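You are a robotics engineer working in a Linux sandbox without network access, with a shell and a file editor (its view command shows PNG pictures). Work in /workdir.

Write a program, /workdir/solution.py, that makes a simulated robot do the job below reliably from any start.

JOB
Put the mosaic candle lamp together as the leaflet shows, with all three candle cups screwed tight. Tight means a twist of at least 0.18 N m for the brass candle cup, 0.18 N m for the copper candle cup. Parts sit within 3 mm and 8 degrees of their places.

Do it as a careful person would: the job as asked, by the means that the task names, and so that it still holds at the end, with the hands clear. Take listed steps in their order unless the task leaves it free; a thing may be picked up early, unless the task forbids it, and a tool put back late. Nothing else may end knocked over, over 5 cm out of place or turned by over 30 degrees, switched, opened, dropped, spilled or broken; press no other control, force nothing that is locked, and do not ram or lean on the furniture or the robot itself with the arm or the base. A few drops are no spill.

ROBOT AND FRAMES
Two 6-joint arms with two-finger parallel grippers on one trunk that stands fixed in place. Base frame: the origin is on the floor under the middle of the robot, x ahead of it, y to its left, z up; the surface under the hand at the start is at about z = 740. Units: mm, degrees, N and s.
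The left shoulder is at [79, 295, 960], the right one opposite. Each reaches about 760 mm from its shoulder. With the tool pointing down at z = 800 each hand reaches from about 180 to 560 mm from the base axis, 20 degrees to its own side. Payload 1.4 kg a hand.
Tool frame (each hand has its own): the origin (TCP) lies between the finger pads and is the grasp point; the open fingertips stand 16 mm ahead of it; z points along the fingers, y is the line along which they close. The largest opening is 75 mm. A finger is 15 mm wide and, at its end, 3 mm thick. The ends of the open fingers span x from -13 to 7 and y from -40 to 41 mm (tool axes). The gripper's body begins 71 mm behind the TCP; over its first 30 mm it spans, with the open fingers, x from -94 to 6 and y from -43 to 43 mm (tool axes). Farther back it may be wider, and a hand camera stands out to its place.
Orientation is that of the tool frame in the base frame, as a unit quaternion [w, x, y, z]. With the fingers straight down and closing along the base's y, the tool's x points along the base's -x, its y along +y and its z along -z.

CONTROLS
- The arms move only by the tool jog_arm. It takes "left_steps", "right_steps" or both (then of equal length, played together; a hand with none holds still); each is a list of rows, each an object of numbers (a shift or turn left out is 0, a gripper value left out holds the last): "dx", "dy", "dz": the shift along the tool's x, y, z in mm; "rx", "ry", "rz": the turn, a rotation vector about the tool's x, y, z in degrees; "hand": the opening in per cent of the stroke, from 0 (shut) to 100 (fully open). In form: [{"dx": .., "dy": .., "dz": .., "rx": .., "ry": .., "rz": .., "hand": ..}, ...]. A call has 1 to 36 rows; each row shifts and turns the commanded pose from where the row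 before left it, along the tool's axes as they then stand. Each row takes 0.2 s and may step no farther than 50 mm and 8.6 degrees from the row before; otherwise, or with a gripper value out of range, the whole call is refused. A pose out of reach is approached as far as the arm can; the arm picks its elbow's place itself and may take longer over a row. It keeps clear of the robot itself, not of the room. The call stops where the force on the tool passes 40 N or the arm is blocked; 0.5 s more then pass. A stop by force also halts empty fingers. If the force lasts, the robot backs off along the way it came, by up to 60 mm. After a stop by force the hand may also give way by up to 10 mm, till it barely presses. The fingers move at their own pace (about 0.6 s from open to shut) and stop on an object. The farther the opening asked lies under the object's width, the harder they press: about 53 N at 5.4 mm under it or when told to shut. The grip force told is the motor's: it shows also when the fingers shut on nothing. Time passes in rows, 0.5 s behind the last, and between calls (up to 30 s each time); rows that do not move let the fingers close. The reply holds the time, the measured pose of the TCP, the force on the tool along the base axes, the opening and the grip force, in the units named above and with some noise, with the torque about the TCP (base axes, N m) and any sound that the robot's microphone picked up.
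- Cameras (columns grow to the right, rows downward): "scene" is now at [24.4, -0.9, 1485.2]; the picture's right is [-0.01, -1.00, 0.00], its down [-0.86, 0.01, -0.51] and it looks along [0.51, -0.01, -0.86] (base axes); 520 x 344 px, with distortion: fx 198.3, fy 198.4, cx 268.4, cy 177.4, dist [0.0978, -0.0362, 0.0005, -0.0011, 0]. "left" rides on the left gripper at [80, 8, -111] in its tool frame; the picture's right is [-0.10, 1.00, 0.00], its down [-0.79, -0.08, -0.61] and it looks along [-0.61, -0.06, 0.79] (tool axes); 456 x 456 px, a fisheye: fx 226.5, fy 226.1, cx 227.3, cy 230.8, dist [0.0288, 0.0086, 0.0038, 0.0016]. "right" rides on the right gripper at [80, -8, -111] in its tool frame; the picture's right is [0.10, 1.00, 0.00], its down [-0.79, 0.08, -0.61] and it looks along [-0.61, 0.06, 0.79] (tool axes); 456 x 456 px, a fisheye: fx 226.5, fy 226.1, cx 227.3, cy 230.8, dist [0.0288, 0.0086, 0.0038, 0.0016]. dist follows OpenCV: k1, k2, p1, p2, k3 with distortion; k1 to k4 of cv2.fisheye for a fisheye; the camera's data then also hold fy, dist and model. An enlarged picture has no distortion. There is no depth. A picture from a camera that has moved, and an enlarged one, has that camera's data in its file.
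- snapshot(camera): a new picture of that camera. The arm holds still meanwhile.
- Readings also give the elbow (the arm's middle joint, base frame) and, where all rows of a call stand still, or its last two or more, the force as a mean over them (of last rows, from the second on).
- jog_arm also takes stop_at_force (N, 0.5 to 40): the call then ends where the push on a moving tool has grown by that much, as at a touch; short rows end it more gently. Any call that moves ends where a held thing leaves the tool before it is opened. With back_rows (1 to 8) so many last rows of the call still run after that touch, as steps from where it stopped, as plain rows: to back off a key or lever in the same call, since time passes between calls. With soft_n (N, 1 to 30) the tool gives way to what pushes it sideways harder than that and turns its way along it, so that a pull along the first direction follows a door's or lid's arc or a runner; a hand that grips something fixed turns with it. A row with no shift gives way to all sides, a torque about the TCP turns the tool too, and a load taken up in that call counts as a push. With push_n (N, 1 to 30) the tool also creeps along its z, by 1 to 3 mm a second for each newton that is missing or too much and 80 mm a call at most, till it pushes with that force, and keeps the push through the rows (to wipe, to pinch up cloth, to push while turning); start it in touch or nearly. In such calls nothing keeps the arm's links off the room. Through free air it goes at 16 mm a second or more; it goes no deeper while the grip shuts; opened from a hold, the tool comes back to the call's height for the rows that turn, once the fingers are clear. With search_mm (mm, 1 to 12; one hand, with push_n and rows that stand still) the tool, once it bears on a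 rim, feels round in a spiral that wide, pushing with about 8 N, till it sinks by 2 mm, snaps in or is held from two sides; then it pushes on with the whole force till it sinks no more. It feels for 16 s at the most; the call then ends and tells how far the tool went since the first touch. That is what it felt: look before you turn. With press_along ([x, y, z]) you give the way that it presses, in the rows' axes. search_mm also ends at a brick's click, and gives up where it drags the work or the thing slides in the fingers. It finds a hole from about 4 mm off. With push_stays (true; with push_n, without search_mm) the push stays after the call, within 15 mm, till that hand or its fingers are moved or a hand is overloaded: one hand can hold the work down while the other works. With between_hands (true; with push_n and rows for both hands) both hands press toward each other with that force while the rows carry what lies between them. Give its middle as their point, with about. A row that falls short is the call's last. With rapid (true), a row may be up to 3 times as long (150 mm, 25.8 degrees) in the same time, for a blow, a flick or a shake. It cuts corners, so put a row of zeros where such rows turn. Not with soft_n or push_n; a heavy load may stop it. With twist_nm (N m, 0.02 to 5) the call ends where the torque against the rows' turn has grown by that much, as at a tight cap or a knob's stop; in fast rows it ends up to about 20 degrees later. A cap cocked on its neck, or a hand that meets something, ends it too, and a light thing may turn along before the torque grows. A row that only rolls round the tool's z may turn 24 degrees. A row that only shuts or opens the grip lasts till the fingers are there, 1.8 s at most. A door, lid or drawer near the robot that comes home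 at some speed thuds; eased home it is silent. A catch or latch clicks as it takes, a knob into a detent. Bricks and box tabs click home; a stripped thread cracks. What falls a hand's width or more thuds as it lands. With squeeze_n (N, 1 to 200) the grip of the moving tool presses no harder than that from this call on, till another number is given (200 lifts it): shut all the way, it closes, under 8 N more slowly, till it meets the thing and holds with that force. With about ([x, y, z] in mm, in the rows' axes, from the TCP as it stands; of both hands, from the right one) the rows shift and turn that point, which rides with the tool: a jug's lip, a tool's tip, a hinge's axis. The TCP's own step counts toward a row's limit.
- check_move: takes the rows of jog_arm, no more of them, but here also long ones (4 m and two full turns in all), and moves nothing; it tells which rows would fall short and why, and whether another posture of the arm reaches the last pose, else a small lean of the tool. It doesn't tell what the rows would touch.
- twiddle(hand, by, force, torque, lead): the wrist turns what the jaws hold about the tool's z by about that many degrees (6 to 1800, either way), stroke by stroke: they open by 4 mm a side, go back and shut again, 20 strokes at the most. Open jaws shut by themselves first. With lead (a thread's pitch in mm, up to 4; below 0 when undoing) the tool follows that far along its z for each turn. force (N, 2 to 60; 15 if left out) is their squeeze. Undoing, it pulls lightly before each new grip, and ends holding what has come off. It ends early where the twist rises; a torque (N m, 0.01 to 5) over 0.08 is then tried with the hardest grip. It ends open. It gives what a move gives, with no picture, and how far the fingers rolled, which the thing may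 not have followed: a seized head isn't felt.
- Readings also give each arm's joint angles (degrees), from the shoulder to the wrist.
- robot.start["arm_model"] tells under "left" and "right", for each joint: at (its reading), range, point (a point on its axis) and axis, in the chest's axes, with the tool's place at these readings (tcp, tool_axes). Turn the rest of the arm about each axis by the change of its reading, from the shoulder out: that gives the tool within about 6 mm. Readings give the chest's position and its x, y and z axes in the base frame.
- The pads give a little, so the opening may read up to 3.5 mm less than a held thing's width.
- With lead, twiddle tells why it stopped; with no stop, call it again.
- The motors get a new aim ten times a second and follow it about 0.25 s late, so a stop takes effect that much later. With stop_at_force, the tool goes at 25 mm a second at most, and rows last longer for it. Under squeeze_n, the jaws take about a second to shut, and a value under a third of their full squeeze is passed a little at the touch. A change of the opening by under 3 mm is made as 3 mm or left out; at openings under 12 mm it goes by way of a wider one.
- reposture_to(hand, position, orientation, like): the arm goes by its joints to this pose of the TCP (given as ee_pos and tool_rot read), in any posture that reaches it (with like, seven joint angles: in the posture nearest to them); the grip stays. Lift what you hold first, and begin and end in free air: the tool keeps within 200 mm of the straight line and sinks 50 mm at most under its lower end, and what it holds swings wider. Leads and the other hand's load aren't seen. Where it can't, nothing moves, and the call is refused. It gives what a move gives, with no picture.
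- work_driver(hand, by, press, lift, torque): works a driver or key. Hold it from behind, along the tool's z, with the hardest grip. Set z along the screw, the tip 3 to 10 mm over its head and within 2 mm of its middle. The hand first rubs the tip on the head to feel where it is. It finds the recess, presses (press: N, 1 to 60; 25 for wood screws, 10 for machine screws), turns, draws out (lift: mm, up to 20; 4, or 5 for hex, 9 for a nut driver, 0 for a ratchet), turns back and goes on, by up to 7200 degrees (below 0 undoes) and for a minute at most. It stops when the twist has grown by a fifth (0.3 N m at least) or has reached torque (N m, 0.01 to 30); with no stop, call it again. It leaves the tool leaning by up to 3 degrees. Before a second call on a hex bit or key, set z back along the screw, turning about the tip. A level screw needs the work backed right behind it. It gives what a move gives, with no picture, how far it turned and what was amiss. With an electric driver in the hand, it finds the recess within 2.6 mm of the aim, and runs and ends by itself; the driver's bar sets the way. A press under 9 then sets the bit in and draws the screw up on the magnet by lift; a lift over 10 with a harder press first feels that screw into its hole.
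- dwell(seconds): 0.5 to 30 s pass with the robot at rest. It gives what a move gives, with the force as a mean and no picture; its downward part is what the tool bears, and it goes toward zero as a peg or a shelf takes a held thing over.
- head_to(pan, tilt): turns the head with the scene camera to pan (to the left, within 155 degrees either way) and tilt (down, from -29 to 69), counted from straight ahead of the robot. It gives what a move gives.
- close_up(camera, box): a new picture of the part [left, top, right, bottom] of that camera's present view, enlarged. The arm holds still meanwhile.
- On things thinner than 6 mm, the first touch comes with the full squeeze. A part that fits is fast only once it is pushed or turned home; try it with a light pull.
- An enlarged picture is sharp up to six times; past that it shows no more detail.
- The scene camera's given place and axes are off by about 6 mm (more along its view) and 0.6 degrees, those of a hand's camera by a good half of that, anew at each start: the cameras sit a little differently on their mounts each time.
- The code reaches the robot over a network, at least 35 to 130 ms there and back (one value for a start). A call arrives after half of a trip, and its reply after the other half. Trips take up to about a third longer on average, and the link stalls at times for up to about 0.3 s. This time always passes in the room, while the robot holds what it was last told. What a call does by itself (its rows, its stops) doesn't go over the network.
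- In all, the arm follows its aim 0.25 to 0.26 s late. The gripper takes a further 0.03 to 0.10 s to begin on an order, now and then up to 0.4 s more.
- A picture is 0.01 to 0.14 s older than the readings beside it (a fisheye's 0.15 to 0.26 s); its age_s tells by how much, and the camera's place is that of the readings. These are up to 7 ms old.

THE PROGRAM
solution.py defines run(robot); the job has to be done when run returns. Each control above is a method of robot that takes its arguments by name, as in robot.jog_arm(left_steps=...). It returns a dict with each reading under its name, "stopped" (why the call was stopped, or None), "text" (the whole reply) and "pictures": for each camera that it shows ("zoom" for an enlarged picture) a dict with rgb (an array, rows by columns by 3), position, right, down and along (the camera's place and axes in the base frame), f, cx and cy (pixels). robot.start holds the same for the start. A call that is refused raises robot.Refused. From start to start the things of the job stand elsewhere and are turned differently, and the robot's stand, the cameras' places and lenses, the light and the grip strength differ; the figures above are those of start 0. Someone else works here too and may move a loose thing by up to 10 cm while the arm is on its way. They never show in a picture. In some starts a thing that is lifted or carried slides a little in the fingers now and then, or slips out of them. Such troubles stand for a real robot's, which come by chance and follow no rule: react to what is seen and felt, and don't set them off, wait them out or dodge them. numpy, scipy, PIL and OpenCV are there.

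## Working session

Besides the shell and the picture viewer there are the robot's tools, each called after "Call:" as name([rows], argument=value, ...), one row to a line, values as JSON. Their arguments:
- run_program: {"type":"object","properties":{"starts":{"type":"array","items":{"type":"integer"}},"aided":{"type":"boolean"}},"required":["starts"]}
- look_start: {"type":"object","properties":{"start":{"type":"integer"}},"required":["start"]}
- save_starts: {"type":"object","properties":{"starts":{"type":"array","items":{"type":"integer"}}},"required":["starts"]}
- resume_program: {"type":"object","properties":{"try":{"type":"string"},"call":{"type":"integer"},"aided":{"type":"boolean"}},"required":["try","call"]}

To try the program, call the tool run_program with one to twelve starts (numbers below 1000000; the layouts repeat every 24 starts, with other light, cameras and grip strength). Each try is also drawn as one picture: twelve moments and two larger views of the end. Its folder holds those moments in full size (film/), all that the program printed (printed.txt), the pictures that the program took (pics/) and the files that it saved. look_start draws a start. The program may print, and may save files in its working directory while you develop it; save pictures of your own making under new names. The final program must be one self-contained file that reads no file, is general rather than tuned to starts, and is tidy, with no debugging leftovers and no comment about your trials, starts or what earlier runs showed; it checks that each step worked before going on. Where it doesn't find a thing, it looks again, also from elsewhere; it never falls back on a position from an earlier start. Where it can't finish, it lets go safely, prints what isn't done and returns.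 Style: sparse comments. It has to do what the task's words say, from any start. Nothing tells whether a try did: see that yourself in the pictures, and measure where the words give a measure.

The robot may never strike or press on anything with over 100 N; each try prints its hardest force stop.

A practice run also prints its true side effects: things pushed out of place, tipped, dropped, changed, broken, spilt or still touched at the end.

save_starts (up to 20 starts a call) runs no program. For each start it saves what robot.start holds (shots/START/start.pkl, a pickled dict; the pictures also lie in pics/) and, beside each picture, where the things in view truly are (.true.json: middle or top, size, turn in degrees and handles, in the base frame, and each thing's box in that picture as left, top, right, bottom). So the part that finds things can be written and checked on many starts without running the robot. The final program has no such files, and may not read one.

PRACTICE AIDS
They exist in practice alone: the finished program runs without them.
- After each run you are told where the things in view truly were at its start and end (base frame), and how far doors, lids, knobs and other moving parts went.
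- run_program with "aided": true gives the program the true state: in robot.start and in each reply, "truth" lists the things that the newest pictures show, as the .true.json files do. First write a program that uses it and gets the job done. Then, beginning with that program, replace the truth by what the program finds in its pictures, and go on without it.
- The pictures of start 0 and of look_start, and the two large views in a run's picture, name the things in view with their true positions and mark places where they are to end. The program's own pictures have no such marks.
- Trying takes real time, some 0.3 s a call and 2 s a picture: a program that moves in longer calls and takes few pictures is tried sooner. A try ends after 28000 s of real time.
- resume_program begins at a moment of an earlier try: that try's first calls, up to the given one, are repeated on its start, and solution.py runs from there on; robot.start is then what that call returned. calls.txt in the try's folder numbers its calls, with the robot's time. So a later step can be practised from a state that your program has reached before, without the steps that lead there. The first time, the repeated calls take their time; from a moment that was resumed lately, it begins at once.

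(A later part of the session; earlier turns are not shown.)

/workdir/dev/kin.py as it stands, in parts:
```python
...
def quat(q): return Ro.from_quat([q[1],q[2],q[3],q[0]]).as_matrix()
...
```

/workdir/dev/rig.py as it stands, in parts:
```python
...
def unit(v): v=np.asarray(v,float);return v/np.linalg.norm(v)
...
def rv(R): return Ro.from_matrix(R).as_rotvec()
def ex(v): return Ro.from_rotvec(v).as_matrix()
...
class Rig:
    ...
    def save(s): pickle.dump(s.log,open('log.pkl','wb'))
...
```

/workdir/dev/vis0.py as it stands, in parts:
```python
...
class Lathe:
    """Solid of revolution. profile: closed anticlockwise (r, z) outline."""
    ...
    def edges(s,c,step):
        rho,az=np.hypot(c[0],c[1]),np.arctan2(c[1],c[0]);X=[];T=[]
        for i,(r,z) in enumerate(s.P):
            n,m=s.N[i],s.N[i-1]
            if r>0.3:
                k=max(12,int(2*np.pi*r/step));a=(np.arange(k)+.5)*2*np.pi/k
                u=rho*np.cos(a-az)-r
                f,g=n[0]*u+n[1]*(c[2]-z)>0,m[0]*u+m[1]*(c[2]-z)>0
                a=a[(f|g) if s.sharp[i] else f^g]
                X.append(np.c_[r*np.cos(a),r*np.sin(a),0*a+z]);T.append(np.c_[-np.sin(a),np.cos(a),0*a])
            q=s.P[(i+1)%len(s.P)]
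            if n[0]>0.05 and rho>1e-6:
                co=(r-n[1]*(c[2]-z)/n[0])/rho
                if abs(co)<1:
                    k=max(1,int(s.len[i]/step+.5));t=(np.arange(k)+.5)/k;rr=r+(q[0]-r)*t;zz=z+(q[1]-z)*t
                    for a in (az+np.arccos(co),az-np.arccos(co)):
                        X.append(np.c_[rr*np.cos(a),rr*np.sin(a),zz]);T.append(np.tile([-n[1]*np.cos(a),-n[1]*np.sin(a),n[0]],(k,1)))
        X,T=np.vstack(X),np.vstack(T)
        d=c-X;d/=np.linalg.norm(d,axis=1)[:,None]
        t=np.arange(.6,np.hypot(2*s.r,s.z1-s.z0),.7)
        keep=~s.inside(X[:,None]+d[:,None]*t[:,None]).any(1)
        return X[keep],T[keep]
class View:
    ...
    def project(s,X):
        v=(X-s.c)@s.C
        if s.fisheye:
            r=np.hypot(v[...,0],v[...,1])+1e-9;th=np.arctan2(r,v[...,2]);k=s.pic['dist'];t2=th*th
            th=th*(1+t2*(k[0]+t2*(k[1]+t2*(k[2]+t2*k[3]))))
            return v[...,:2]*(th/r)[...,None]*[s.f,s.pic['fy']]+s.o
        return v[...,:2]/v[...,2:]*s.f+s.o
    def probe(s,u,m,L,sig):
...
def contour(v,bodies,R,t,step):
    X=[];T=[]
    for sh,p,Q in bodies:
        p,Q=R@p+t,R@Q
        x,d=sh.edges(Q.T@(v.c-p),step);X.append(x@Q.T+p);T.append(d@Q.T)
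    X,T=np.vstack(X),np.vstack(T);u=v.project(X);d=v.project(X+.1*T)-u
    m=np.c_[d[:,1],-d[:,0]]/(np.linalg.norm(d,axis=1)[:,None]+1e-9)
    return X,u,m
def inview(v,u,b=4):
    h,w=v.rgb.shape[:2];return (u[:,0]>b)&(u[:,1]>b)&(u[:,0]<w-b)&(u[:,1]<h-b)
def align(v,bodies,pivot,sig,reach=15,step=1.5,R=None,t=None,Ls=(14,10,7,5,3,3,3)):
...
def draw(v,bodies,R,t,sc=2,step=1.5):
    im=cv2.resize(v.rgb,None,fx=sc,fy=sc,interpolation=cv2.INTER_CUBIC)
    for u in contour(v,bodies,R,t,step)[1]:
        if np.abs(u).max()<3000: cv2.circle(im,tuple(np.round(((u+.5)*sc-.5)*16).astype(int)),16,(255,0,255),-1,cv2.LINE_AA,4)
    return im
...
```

```bash
cd /workdir/dev; python3 - <<'E'
import re
s=open('vis0.py').read()
s=s.replace("X=[];T=[]\n        for i,(r,z)","X=[];T=[];I=[]\n        for i,(r,z)")
s=s.replace("T.append(np.c_[-np.sin(a),np.cos(a),0*a])","T.append(np.c_[-np.sin(a),np.cos(a),0*a]);I.append(0*a+i)")
s=s.replace("n[0]],(k,1)))","n[0]],(k,1)));I.append(i+t)")
s=s.replace("        return X[keep],T[keep]","        s.I=np.concatenate(I)[keep]\n        return X[keep],T[keep]")
open('vis0.py','w').write(s)
E
cat > shapes0.py <<'E'
from vis0 import *
a=np.radians(np.linspace(-61.6,61.6,9))
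PROF={'pan':([(4.4,0),(29,0),(29,11),(29.8,11.7),(29,12.4),(26,12.4),(26,2.4),(4.4,2.4)],60),
'ball':([(6,0),(12,0),(19,6),(23.5,13),(25,22),(23.5,31),(19,38),(12,44),(6,44)],30),
'bell':([(6,0),(20,0),(20,7),(20.8,8),(20,9),(13,19),(13,26),(6,26)],60),
'column':([(4.5,0),(14,0),(14,9),(9,14),(9,31),(14,36),(14,45),(4.5,45)],35),
'candle':([(0,0),(9,0),(9,40),(.7,43),(.7,48),(0,48)],80),
'shade':([(19,0),(23,0),(23,10),(26,20),(28,32),(28,44),(25.5,58),(21,74),(21,80),(17,80),(19,40)],50),
'foot':([(0,0),(72,0),(72,5),(68,9),(45,17),(22,24),(22,30),(4.7,30),(4.7,115),(4,115),(4,163),(3,163),(3,172.5),(0,172.5)],25),
'cup':([(3.3,0),(13,0),(13,30),(14,34),(10,34),(10,16),(3.3,16)],50)}
try: PROF.update(pickle.load(open('/workdir/dev/prof.pkl','rb')))
except Exception: pass
SH={k:Lathe(*v) for k,v in PROF.items()}
def kind(n): return [k for k in ('pan','ball','bell','column','cup','candle','shade','foot','bar') if k in n][0]
def poses(f):
    """per arm pose: hand, q, fisheye, zooms; and the things"""
    L=pickle.load(open(f,'rb'));th={};out=[]
    for n,k,r in L:
        for t in r.get('truth',[]): th[(t['name'],round(t['centre'][0]/20),round(t['centre'][1]/20))]=t
        if 'left_ee_pos' in r: last=r
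        if n=='snapshot' and k['camera']!='scene': h=k['camera'];out.append(dict(h=h,q=q6(last,h),r=last,pic=r['pictures'][h],zooms=[]))
        if n=='close_up' and k['camera']!='scene': out[-1]['zooms'].append(r['pictures']['zoom'])
    return out,list(th.values())
def bodies(th,ks=('pan','ball','bell','column','candle','shade','foot')): return [(SH[kind(t['name'])],np.r_[t['centre'][:2],740.],np.eye(3)) for t in th if kind(t['name']) in ks]
def free_view(v,b):
    w=(b[1]+[0,0,20]-v.c)@v.C;d=np.linalg.norm(w)
    return w[2]>.6*d and (w[1]<-.14*d or (w[1]<.1*d and abs(w[0])<.13*d)) and d<520
E
cat > camfit.py <<'E'
from shapes0 import *
import sys
out={}
for f in sys.argv[1:]:
    P,th=poses(f'/workdir/runs/{f}/log.pkl');B=bodies(th)
    for o in P:
        v=View(o['pic']);b=[x for x in B if free_view(v,x)]
        o['good']=0
        if len(b)<4: continue
        p=np.array(o['r'][o['h']+'_ee_pos']);best=None
        for w in ([0,.05,0],[0,0,0],[.04,.05,0],[-.04,.05,0]):
            R0=ex(rz(-SIDE[o['h']]*o['q'][0])@w)
            R,t,I=align(v,b,p,[15,15,15,.1,.1,.1],25,step=4,R=R0,t=p-R0@p,Ls=(8,6,6,4,3,3,2,2))
            if best is None or I['good']>best[2]['good']: best=R,t,I
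            if I['good']>.6: break
        R,t,I=best
        o.update(R=R,t=t,good=I['good'],cov=I['cov'])
        # true tool pose
        Rt=R.T@quat(o['r'][o['h']+'_tool_rot']);pt=R.T@(p-t);o.update(pt=pt,Rt=Rt)
        print(o['h'][0],np.degrees(o['q']).round(),len(b),'%.2f'%I['good'],pt-p,np.degrees(rv(R.T)))
    pickle.dump((P,th),open(f'/workdir/dev/cam_{f}.pkl','wb'))
E
time python3 camfit.py 009_start4 > /tmp/o1 & python3 camfit.py 009_start17 008_start2 >/tmp/o2; wait; sed -n '1,14p;27,40p' /tmp/o1; sed -n '1,8p;27,34p' /tmp/o2
```

```text
l [ 31.  -8. 129.  19. 126.  35.] 4 0.57 [-1.74 -4.15  7.01] [-1.29 -0.23  0.47]
l [-43.  -9. 129.  59.  56.  90.] 7 0.60 [-1.18  1.44  1.65] [ 0.41 -1.6   0.59]
l [ 35.  34.  91.  69. 123. -64.] 5 0.61 [-2.48  0.15 -1.03] [-2.11 -1.82  1.08]
l [ 13.   5.  93.  83.  96. -76.] 4 0.62 [ 0.54 -1.15 -3.48] [-1.14 -1.69  1.06]
l [27. 37. 55. 81. 94. 27.] 4 0.71 [ 1.86 -3.64 -2.11] [-0.44 -0.7   1.14]
l [-24.  18.  94.  48.  56. -54.] 4 0.59 [ 6.79 -4.29  5.54] [0.87 0.21 0.32]
l [ 17.   2. 127.  40.  46. -76.] 5 0.57 [-1.48 -2.   -0.1 ] [-0.72 -0.91  0.86]
l [ -9.  -6. 103.  67.  74. -46.] 8 0.61 [-2.98  3.07  0.68] [-1.06 -2.25  0.88]
l [ 11.   2. 107.  48.  96.  15.] 7 0.61 [-0.15 -3.07  2.37] [-0.41 -1.53  0.75]
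l [ 24.  28.  74.  72.  69. -75.] 6 0.63 [ 0.37 -3.69 -1.1 ] [-0.51 -0.91  1.02]
l [-26. -15. 149.   8.  59. -36.] 5 0.53 [-1.16 -2.29  4.82] [ 0.03 -0.95  0.99]
l [  7. -13. 137.  38.  62. -56.] 5 0.60 [-0.63 -1.6   0.85] [-0.81 -1.43  0.96]
l [-11. -16. 126.  53.  63. -55.] 6 0.59 [-7.79  5.18 -4.73] [-2.26 -3.44  1.12]
l [52. 35. 53. 72. 94. 13.] 4 0.66 [-5.69  0.82 -8.24] [-2.52 -1.31  0.14]
r [ 24.   1. 115.  43.  73. -39.] 4 0.57 [-4.62 -2.33 -4.49] [-1.27  1.99 -2.73]
r [ 12.  -6. 106.  64.  53. -64.] 4 0.63 [1.49 2.05 0.19] [-2.58  3.46 -0.84]
r [ 14.   6.  94.  53.  75. -26.] 5 0.62 [-4.02  2.99  1.55] [-1.29  2.6  -1.82]
r [ 35.  -3. 104.  73.  72. -75.] 4 0.69 [ 6.53  1.9  12.63] [-4.4   3.75 -2.58]
r [ 32.  20.  83.  74.  71. -79.] 4 0.59 [-1.18 -2.95 -2.86] [-3.17  1.85 -1.88]
r [ 22.  30.  66.  65. 107.  42.] 5 0.58 [-6.28  2.65 -6.67] [ 0.7  -0.31 -2.5 ]
r [-12.  38.  63.  73.  59. -81.] 5 0.58 [-8.37 -0.29  5.59] [-0.72  1.77 -1.92]
r [ 25.  -1.  98.  68. 103.  40.] 4 0.61 [-0.8   5.21 -1.5 ] [-0.34  1.07 -3.09]
r [ 50.  27.  90.  43.  86. -14.] 6 0.40 [ 2.05 -6.6  -0.82] [-1.71  2.75 -1.46]
r [ 27. -12. 123.  62.  50. -79.] 4 0.57 [-2.61 -4.07  8.24] [-3.04  2.77 -2.08]
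r [-16.  24.  83.  83.  56.  70.] 5 0.67 [7.28 5.25 2.96] [-0.91  1.99 -2.03]
r [-23.  39.  72.  58.  44. -75.] 4 0.62 [-7.5   2.71  4.22] [ 0.2   2.02 -1.41]
r [  5.  16.  86.  64.  79. -36.] 5 0.60 [-5.56  5.38  1.39] [-1.09  1.56 -2.08]
r [ 24. -14. 132.  30.  91.   3.] 6 0.62 [-0.24  4.45  7.78] [-1.42  3.55 -2.25]
l [ 29.  20.  94.  29. 100.  13.] 6 0.61 [-4.72 -8.58  4.87] [-1.38 -4.25  2.01]
l [ 11.  19. 115.   3.  69. -21.] 5 0.60 [-5.12 -2.15  8.94] [-0.25 -2.79  3.08]
l [  5.  38.  61.  74.  73. 110.] 4 0.65 [ 3.82 -8.76  7.72] [ 3.18 -2.03  1.12]
l [ 28.  24. 103.  26.  64. -43.] 6 0.59 [-1.78 -3.52  6.53] [-0.14 -2.5   2.47]
l [ 20.   5. 114.  37.  84. -14.] 5 0.52 [-0.85 -6.67  7.84] [ 0.57 -3.21  2.09]
l [ 24.  26.  69.  66.  70. -46.] 5 0.68 [-1.74 -7.31  9.72] [ 1.25 -3.28  2.11]
l [ 34.  15. 108.  10.  73. -15.] 6 0.65 [-5.6  -1.91  4.09] [-2.03 -2.58  2.31]
l [-22.  -1. 130.  32.  50. -63.] 5 0.52 [ 2.66 10.62  3.75] [ 0.82 -0.57  0.7 ]
r [48. 15. 98. 56. 92. 14.] 5 0.23 [  0.22 -20.19  -5.78] [-0.4  -2.61  1.77]
r [ 42.  10. 125.  18. 137.  55.] 7 0.48 [ -3.3  -14.86  -3.8 ] [-2.91  1.35  0.73]
r [-11.  27.  78.  67.  91.  15.] 5 0.68 [0.66 2.02 7.88] [-0.69  5.44  0.46]
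r [ -8.  27.  96.  46.  53. -71.] 5 0.60 [-5.76 -3.7  -3.7 ] [-1.91  3.77  0.09]
r [ 56.  16.  90.  54.  86. -12.] 5 0.14 [ -1.42 -16.84 -11.04] [ 2.81  0.4  -0.34]
r [-26.   6. 121.  32.  60. -51.] 5 0.49 [-12.64  10.26  -3.43] [-1.55  1.23 -0.69]
r [  6.  -6. 136.  18. 103.  20.] 5 0.40 [-14.59  -2.64 -18.99] [-0.66 -1.9  -0.72]
r [-16.  -5. 122.  53.  65. -69.] 4 0.59 [ 8.09 -7.91  1.87] [-1.46  4.47  3.23]
real	0m15.184s
user	0m13.620s
sys	0m1.288s
```

```bash
cd /workdir/dev; cat > shapefit.py <<'E'
from shapes0 import *
import sys,glob,shapes0
obs={}
for f in glob.glob('cam_*.pkl'):
    P,th=pickle.load(open(f,'rb'))
    for o in P:
        if o['good']<.5: continue
        for z in o['zooms']:
            v=View(z)
            if v.f<450: continue
            for t in th:
                k=kind(t['name'])
                if k not in SH or k=='cup': continue
                p=np.r_[t['centre'][:2],740.];u=v.project(o['R']@(p+[0,0,15])+o['t'])
                if (u>90).all() and (u<366).all(): obs.setdefault(k,[]).append([v,p,o['R'].copy(),o['t'].copy(),o])
res={};ims=[]
for k,L in obs.items():
    if len(sys.argv)>1 and k not in sys.argv[1:]: continue
    P0=np.array(PROF[k][0],float);P=P0.copy();n=len(P)
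    L=L[:30]
    for rnd,Lp in enumerate((10,8,6,5,4,3,3,3)):
        sh=Lathe(P,PROF[k][1]);H=np.zeros((2*n,2*n));g=np.zeros(2*n);goods=[]
        for ob in L:
            v,p,R,t,o=ob;B=[(sh,p,np.eye(3))]
            if rnd==0: R,t,I=align(v,B,p,[1,1,1,.005,.005,.005],3,R=R,t=t,Ls=())[:2]+(None,) if False else (R,t,None)
            X,u,m=contour(v,B,R,t,1.5 if k!='foot' else 3);kk=inview(v,u);I=sh.I[kk];X,u,m=X[kk],u[kk],m[kk]
            e,w=v.probe(u,m,Lp,Lp*.6);c=R@p+t
            J=np.stack([((v.project(X+.01*a)-u)*m).sum(1)/.01 for a in np.eye(3)],1);Jp=np.c_[J,np.cross(X-c,J)]
            rad=(X-c)-np.outer((X-c)@R[:,2],R[:,2]);rad/=np.linalg.norm(rad,axis=1)[:,None]+1e-9
            Js=np.zeros((len(X),2*n));i=I.astype(int);fr=I-i;a=np.arange(len(X))
            for j,ww in ((i,1-fr),((i+1)%n,fr)): Js[a,2*j]+=ww*(J*rad).sum(1);Js[a,2*j+1]+=ww*(J@R[:,2])
            x0=np.r_[c-(o['R']@p+o['t']),rv(R@o['R'].T)];Pm=np.diag(1/np.array([1.,1,1,.005,.005,.005])**2)
            x=np.zeros(6)
            for it in range(4):
                W=w/(1+((e-Jp@x)/(Lp/2))**2)**2*.2
                A=Jp.T@(Jp*W[:,None])+Pm;b=Jp.T@(W*e)-Pm@x0;x=np.linalg.solve(A,b)
            Bm=Jp.T@(Js*W[:,None]);H+=Js.T@(Js*W[:,None])-Bm.T@np.linalg.solve(A,Bm);g+=Js.T@(W*e)-Bm.T@x
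            dR=ex(x[3:]);ob[2],ob[3]=dR@R,dR@(t-c)+c+x[:3];goods.append((w*(abs(e)<1.2)).mean())
        pr=np.full((n,2),1.);pr[P0==0]=1e6;pr=pr.ravel()
        if rnd>0: P=P+np.linalg.solve(H+np.diag(pr),g-pr*(P-P0).ravel()).reshape(n,2)
    print(k,len(L),'good %.2f'%np.median(goods),' '.join('(%.2f,%.2f)'%tuple(x) for x in P));res[k]=P
    for ob in sorted(L,key=lambda ob:-ob[0].f/np.linalg.norm(ob[0].c-ob[1])*(1.3-abs(unit(ob[0].c-ob[1])[2])))[:1 if len(sys.argv)==1 else 3]:
        v,p,R,t,o=ob;im=draw(v,[(Lathe(P,PROF[k][1]),p,np.eye(3))],R,t,2);u=v.project(R@(p+np.array([0,0,min(30,sh.z1/2)]))+t)*2;x,y=np.clip(u-320,0,912-640).astype(int);ims.append(im[y:y+640,x:x+640])
save(ims[:9])
E
time python3 shapefit.py
```

```text
ball 14 good 0.65 (6.00,-0.00) (10.06,0.00) (19.22,7.42) (23.49,13.31) (24.90,22.12) (22.97,32.75) (20.78,37.27) (13.00,44.48) (5.97,44.56)
bell 15 good 0.89 (6.30,0.00) (20.76,0.00) (21.46,6.71) (21.82,8.79) (20.68,9.57) (13.51,18.87) (14.09,26.19) (5.91,26.44)
pan 25 good 0.76 (4.38,-0.00) (28.76,0.00) (29.76,10.72) (29.80,10.91) (29.10,11.94) (27.05,11.88) (25.87,2.42) (4.14,2.74)
column 14 good 0.85 (4.62,0.00) (13.62,0.00) (13.97,8.93) (9.26,14.26) (9.32,31.21) (13.65,36.07) (14.02,45.29) (4.20,45.54)
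foot 7 good 0.66 (0.00,0.00) (70.98,-0.00) (72.05,6.59) (67.76,11.22) (45.00,17.00) (21.79,24.63) (21.88,30.29) (4.92,31.00) (4.59,114.71) (3.37,113.95) (3.36,162.93) (3.45,162.97) (2.77,172.44) (0.00,172.50)
shade 25 good 0.44 (20.34,0.00) (22.41,0.00) (22.73,10.72) (26.27,20.92) (27.69,31.85) (28.07,44.00) (25.12,57.95) (21.17,73.91) (21.00,79.18) (17.12,80.44) (19.00,40.00)
candle 26 good 0.84 (0.00,0.00) (9.11,0.00) (9.20,39.67) (0.63,44.09) (0.69,48.75) (0.00,48.00)
real	0m5.220s
user	0m4.957s
sys	0m0.431s
```

View /tmp/a.png

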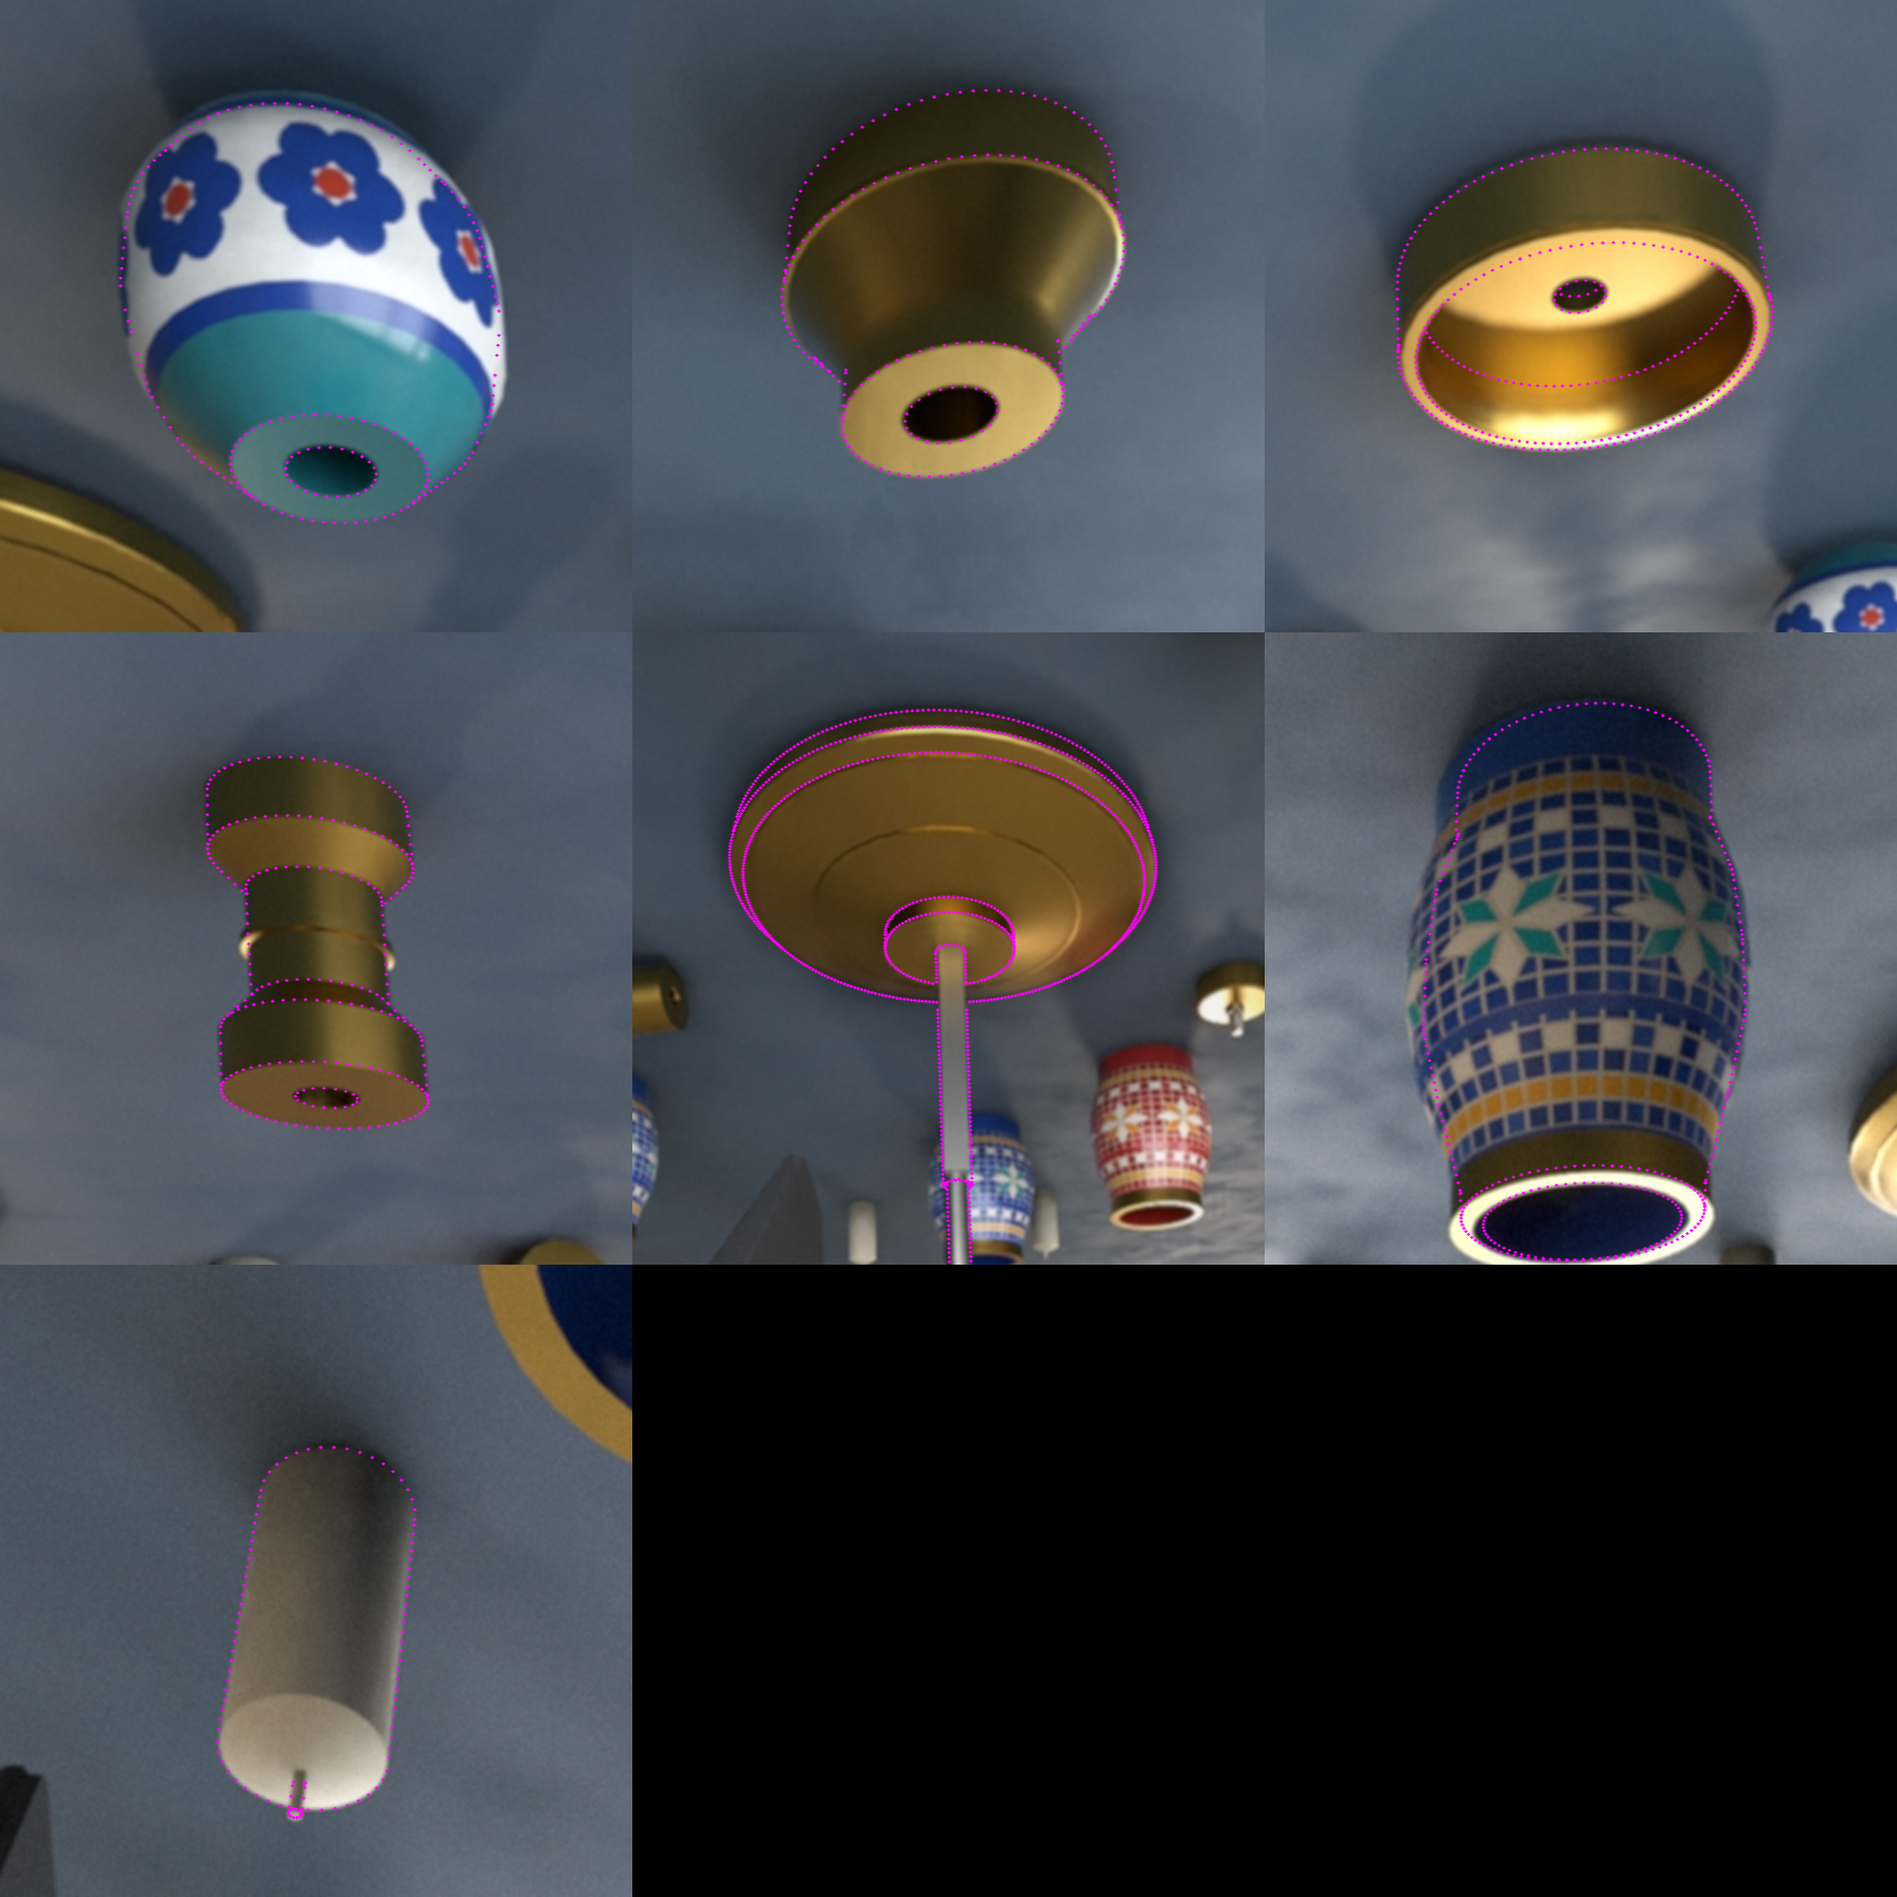

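```bash
cd /workdir/dev; python3 - <<'E'
import pickle
P={'pan':([(4.3,0),(29.3,0),(29.5,10.8),(30,11.3),(29.5,12),(26.5,12),(26,2.5),(4.3,2.5)],60,(4,)),
'ball':([(6,0),(13,0),(21.5,9),(23,12),(25,16),(25,28),(23,32),(21.5,35),(13,44),(6,44)],40,(2,3,6,7)),
'bell':([(6,0),(21,0),(21,7),(21.7,8.3),(21,9),(13.8,19),(14,26),(6,26)],60),
'column':([(4.4,0),(14,0),(14,9),(9.2,14),(9.2,31),(14,36),(14,45),(4.4,45)],35),
'candle':([(0,0),(9,0),(9,39.5),(.7,43),(.7,48),(0,48)],80),
'shade':([(20.5,0),(24.5,0),(24.5,10),(28,21),(30,33),(30,44),(27.5,58),(23,73),(23,80),(18.7,80),(22,40)],50),
'foot':([(0,0),(72,0),(72,6.5),(68,11),(45,19),(22,24.5),(22,30),(4.5,30),(4.5,112),(3.9,112),(3.9,163),(3,163),(3,172.5),(0,172.5)],25,(4,))}
pickle.dump(P,open('prof.pkl','wb'))
E
sed -i 's/Lathe(P,PROF\[k\]\[1\])/Lathe(P,*PROF[k][1:])/g' shapefit.py
python3 camfit.py 009_start4 008_start17 > /tmp/o1 & python3 camfit.py 009_start17 008_start2 >/tmp/o2; wait; python3 shapefit.py; python3 shapefit.py ball shade pan >/dev/null
```

```text
ball 21 good 0.76 (5.71,0.00) (11.81,0.00) (21.88,9.96) (22.05,10.69) (24.77,15.32) (25.45,27.89) (22.81,34.24) (21.65,36.98) (13.10,45.09) (6.01,45.12)
bell 23 good 0.92 (6.41,0.00) (20.82,0.00) (21.14,6.37) (21.91,8.84) (21.20,9.20) (13.27,18.66) (14.14,26.18) (5.93,26.38)
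pan 30 good 0.41 (4.07,-0.00) (29.02,0.00) (30.00,10.24) (30.21,10.84) (30.21,10.84) (27.37,11.92) (26.33,2.15) (4.17,2.60)
column 14 good 0.84 (4.12,-0.00) (13.65,0.00) (13.96,9.03) (9.29,14.44) (9.20,31.39) (13.58,36.12) (13.99,45.51) (4.16,45.77)
foot 8 good 0.59 (0.00,0.00) (70.78,-0.00) (72.14,7.12) (67.97,11.90) (45.37,19.27) (21.89,25.22) (21.88,30.75) (4.95,31.42) (5.01,111.91) (3.50,111.00) (3.57,163.56) (3.53,163.53) (3.01,173.17) (0.00,172.50)
shade 25 good 0.63 (20.88,-0.00) (23.81,0.00) (23.84,10.19) (26.94,21.22) (29.90,34.72) (29.39,44.20) (26.74,57.26) (21.36,72.24) (22.62,80.03) (18.32,80.46) (22.00,40.00)
candle 26 good 0.84 (0.00,0.00) (9.10,0.00) (9.22,39.55) (0.64,44.52) (0.68,48.50) (0.00,48.00)
```

View /tmp/a.png

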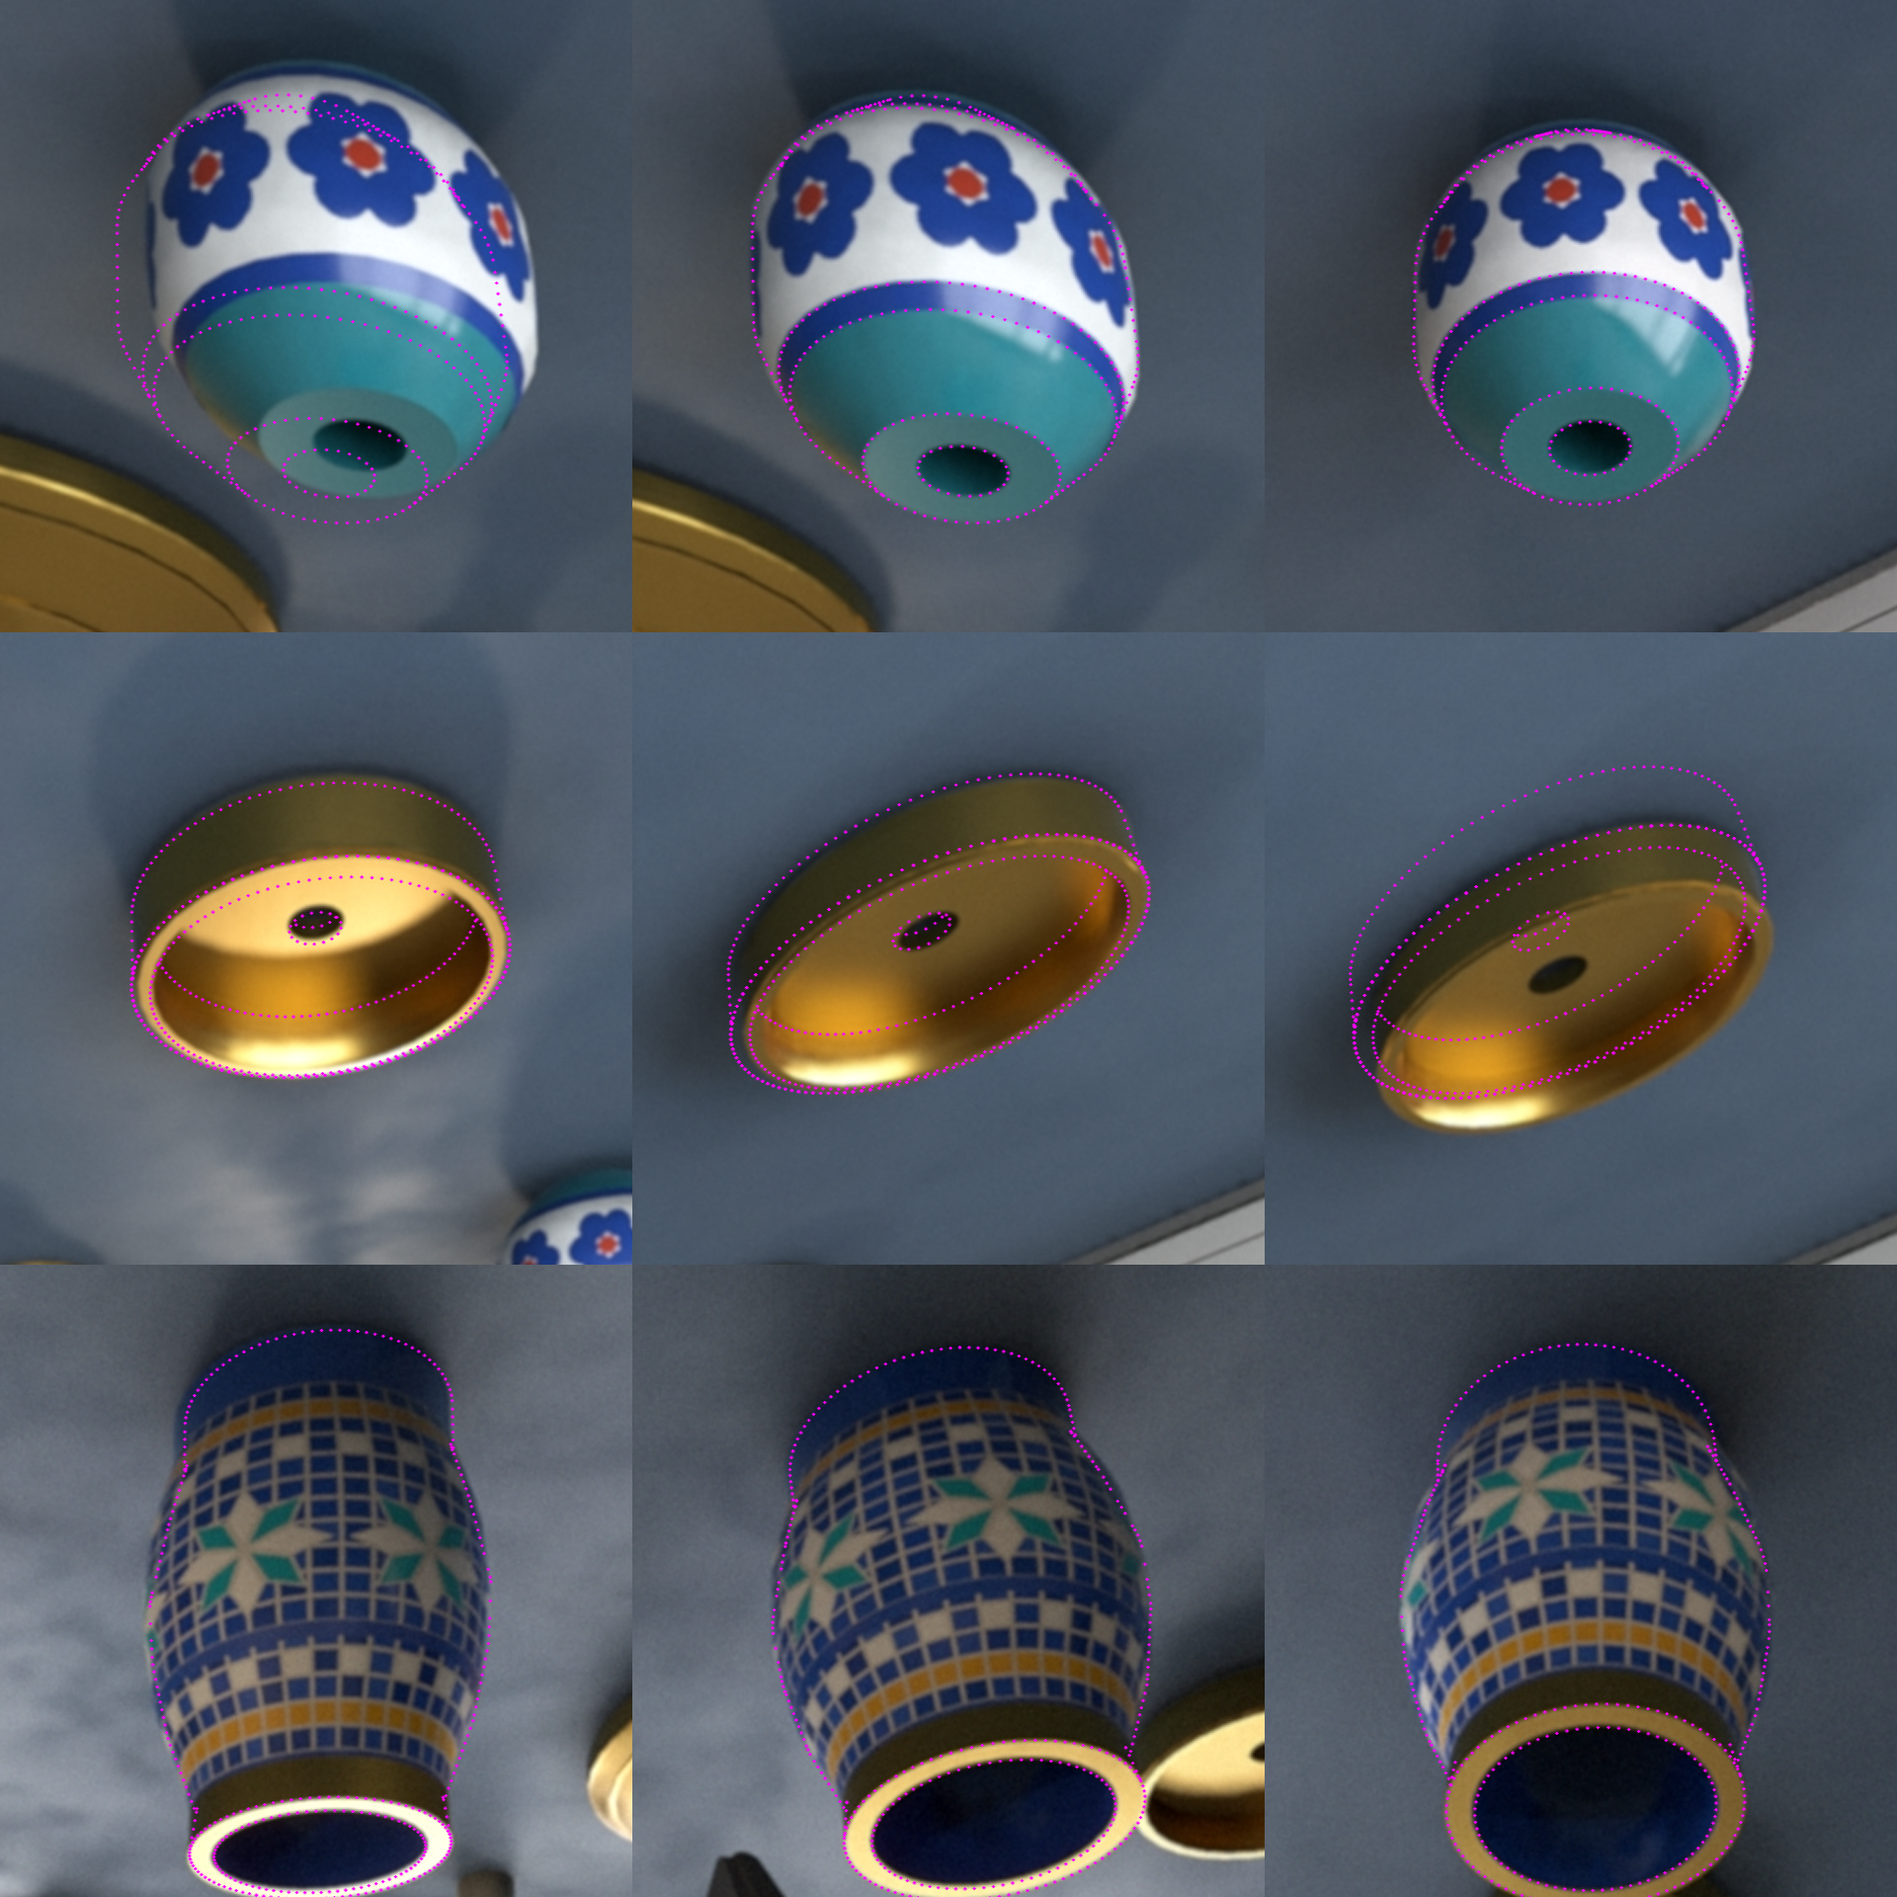

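```bash
cd /workdir/dev; cat > errfit.py <<'E'
from shapes0 import *
import sys
def grav(h,q):
    p,R,J,A=fk(h,q,True)
    pts=[(1,(J[1]+J[2])/2,1.2),(2,(J[2]+J[3])/2,1.0),(3,(J[3]+J[4])/2,.5),(4,J[4],.4),(5,p+R@[-40,0,-100],.7)]
    return np.array([sum(m*9.8*np.cross((x-J[j])/1000,[0,0,-1])@A[j] for k,x,m in pts if k>=j) for j in range(6)])
def cols(h,q,terms):
    p,R,J,A=fk(h,q,True);tw=np.c_[np.cross(A,p-J),A].T;C=[];S=[];N=[]
    def add(n,c,s): C.append(c);S.append(s);N.append(n)
    if 'off' in terms:
        for j in range(6): add(f'off{j}',tw[:,j]*np.pi/180,3)
    if 'cam' in terms:
        for j in range(3): add(f'camt{j}',np.r_[R[:,j],0,0,0],4)
        for j in range(3): add(f'camr{j}',np.r_[np.cross(R[:,j],-R@[80,0,-111]),R[:,j]]*np.pi/180,3)
    if 'base' in terms:
        for j in range(3): add(f'bt{j}',np.eye(6)[j],8)
        for j in range(2): e=np.eye(3)[j];add(f'br{j}',np.r_[np.cross(e,p-J[0]),e]*np.pi/180,2)
    if 'grav' in terms:
        g=grav(h,q)
        for j in range(1,6): add(f'g{j}',tw[:,j]*g[j]*np.pi/180,[0,.3,.3,1,1,1][j])
    if 'gain' in terms:
        for j in range(6): add(f'k{j}',tw[:,j]*(q[j]-np.radians([0,10,95,55,90,0])[j])*np.pi/180,2)
    if 'len' in terms:
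        for j in (1,2): add(f'l{j}',np.r_[unit(J[j+1]-J[j]),0,0,0],3)
    if 'lash' in terms:
        for j in range(6): add(f'b{j}',tw[:,j]*terms['lash'][j]*np.pi/180,.5)
    return np.array(C).T,np.array(S),N
if __name__=='__main__':
  for f in ('009_start4','009_start17'):
    P,th=pickle.load(open(f'cam_{f}.pkl','rb'))
    for h in SIDE:
        O=[o for o in P if o['h']==h]
        for a,b in zip(O,O[1:]): b['dir']=np.sign(b['q']-a['q'])
        O=[o for o in O[1:] if o['good']>.5]
        for terms in (['off','cam'],['off','cam','base'],['off','cam','base','grav'],['off','cam','base','gain'],['off','cam','base','lash'],['off','cam','base','grav','lash']):
            A=[];y=[]
            for o in O:
                T={t:o['dir'] for t in terms};C,S,N=cols(h,o['q'],T)
                A.append(C);y.append(np.r_[o['pt']-o['r'][h+'_ee_pos'],rv(o['R'].T)])
            A=np.array(A);y=np.array(y);W=np.tile([1,1,1,200,200,200.],(len(O),1))
            for it in range(5):
                AW=(A*W[...,None]).reshape(-1,len(S));x=np.linalg.solve(AW.T@AW+np.diag(1/S**2),AW.T@(y*W).ravel());r=y-A@x
                W=np.array([1,1,1,200,200,200.])/np.sqrt(1+((r*[1,1,1,200,200,200])**2).mean(1,keepdims=True)/4)
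            print(f,h,len(O),'+'.join(terms),'res',np.median(abs(r[:,:3]),0)*1.5,np.degrees(np.median(abs(r[:,3:]),0)*1.5))
        print('   ',' '.join(f'{n}={v:.2f}' for n,v in zip(N,x)))
E
python3 errfit.py
```

```text
009_start4 left 19 off+cam res [2.24 2.02 4.3 ] [0.38 0.73 0.33]
009_start4 left 19 off+cam+base res [2.14 2.01 1.89] [0.59 0.54 0.15]
009_start4 left 19 off+cam+base+grav res [1.91 1.49 1.38] [0.53 0.72 0.15]
009_start4 left 19 off+cam+base+gain res [1.8  1.72 1.42] [0.48 0.61 0.22]
009_start4 left 19 off+cam+base+lash res [2.11 2.28 1.61] [0.6  0.58 0.12]
009_start4 left 19 off+cam+base+grav+lash res [1.74 1.9  1.57] [0.48 0.63 0.13]
    off0=0.08 off1=-1.28 off2=1.73 off3=-1.31 off4=-0.98 off5=0.81 camt0=0.55 camt1=-0.28 camt2=-2.86 camr0=-0.19 camr1=-0.24 camr2=-0.46 bt0=-0.98 bt1=-0.33 bt2=-3.47 br0=1.09 br1=-0.01 g1=0.06 g2=-0.24 g3=0.66 g4=-0.73 g5=0.00 b0=-0.07 b1=-0.02 b2=-0.01 b3=0.02 b4=-0.06 b5=0.05
009_start4 right 15 off+cam res [3.65 2.28 5.72] [0.66 1.04 0.59]
009_start4 right 15 off+cam+base res [3.93 2.12 5.6 ] [0.43 1.13 0.41]
009_start4 right 15 off+cam+base+grav res [4.18 2.41 6.06] [0.45 1.22 0.39]
009_start4 right 15 off+cam+base+gain res [2.93 1.4  3.78] [0.52 0.85 0.57]
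009_start4 right 15 off+cam+base+lash res [4.28 2.06 5.79] [0.45 1.18 0.58]
009_start4 right 15 off+cam+base+grav+lash res [3.97 1.96 6.33] [0.45 1.15 0.54]
    off0=-0.11 off1=1.62 off2=-1.82 off3=1.27 off4=-0.04 off5=2.62 camt0=2.60 camt1=2.40 camt2=-0.35 camr0=-0.26 camr1=0.21 camr2=-0.30 bt0=1.57 bt1=0.13 bt2=9.34 br0=-1.23 br1=0.18 g1=-0.04 g2=0.14 g3=-0.41 g4=0.05 g5=-0.00 b0=0.05 b1=-0.09 b2=-0.05 b3=-0.18 b4=0.06 b5=0.16
009_start17 left 21 off+cam res [2.87 3.46 4.38] [0.68 1.03 0.41]
009_start17 left 21 off+cam+base res [2.05 2.55 3.7 ] [0.54 0.74 0.33]
009_start17 left 21 off+cam+base+grav res [2.03 2.5  3.57] [0.55 0.79 0.32]
009_start17 left 21 off+cam+base+gain res [1.92 2.77 3.65] [0.61 0.75 0.27]
009_start17 left 21 off+cam+base+lash res [2.23 2.38 2.88] [0.68 0.75 0.35]
009_start17 left 21 off+cam+base+grav+lash res [2.59 2.44 2.83] [0.73 0.74 0.32]
    off0=1.31 off1=1.05 off2=-0.39 off3=-2.78 off4=1.83 off5=1.89 camt0=2.17 camt1=-0.49 camt2=-4.62 camr0=-0.04 camr1=-0.44 camr2=-1.29 bt0=-9.34 bt1=0.88 bt2=2.29 br0=0.72 br1=-0.94 g1=-0.01 g2=0.00 g3=-0.18 g4=0.33 g5=0.00 b0=-0.08 b1=-0.03 b2=0.05 b3=-0.10 b4=-0.07 b5=0.02
009_start17 right 9 off+cam res [5.68 6.26 4.31] [0.51 0.63 0.34]
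009_start17 right 9 off+cam+base res [2.04 1.1  4.2 ] [0.37 0.23 0.36]
009_start17 right 9 off+cam+base+grav res [1.36 0.74 3.28] [0.37 0.27 0.33]
009_start17 right 9 off+cam+base+gain res [1.63 0.98 2.92] [0.62 0.61 0.24]
009_start17 right 9 off+cam+base+lash res [2.48 1.23 2.73] [0.43 0.33 0.22]
009_start17 right 9 off+cam+base+grav+lash res [2.33 1.29 2.33] [0.42 0.41 0.21]
    off0=0.98 off1=-1.96 off2=2.63 off3=2.47 off4=1.66 off5=0.55 camt0=1.94 camt1=0.56 camt2=-5.72 camr0=0.08 camr1=0.01 camr2=-0.13 bt0=21.57 bt1=-3.40 bt2=-2.05 br0=-0.42 br1=-0.11 g1=0.05 g2=-0.01 g3=0.59 g4=0.27 g5=-0.00 b0=-0.10 b1=-0.13 b2=-0.37 b3=-0.15 b4=-0.12 b5=0.01
```

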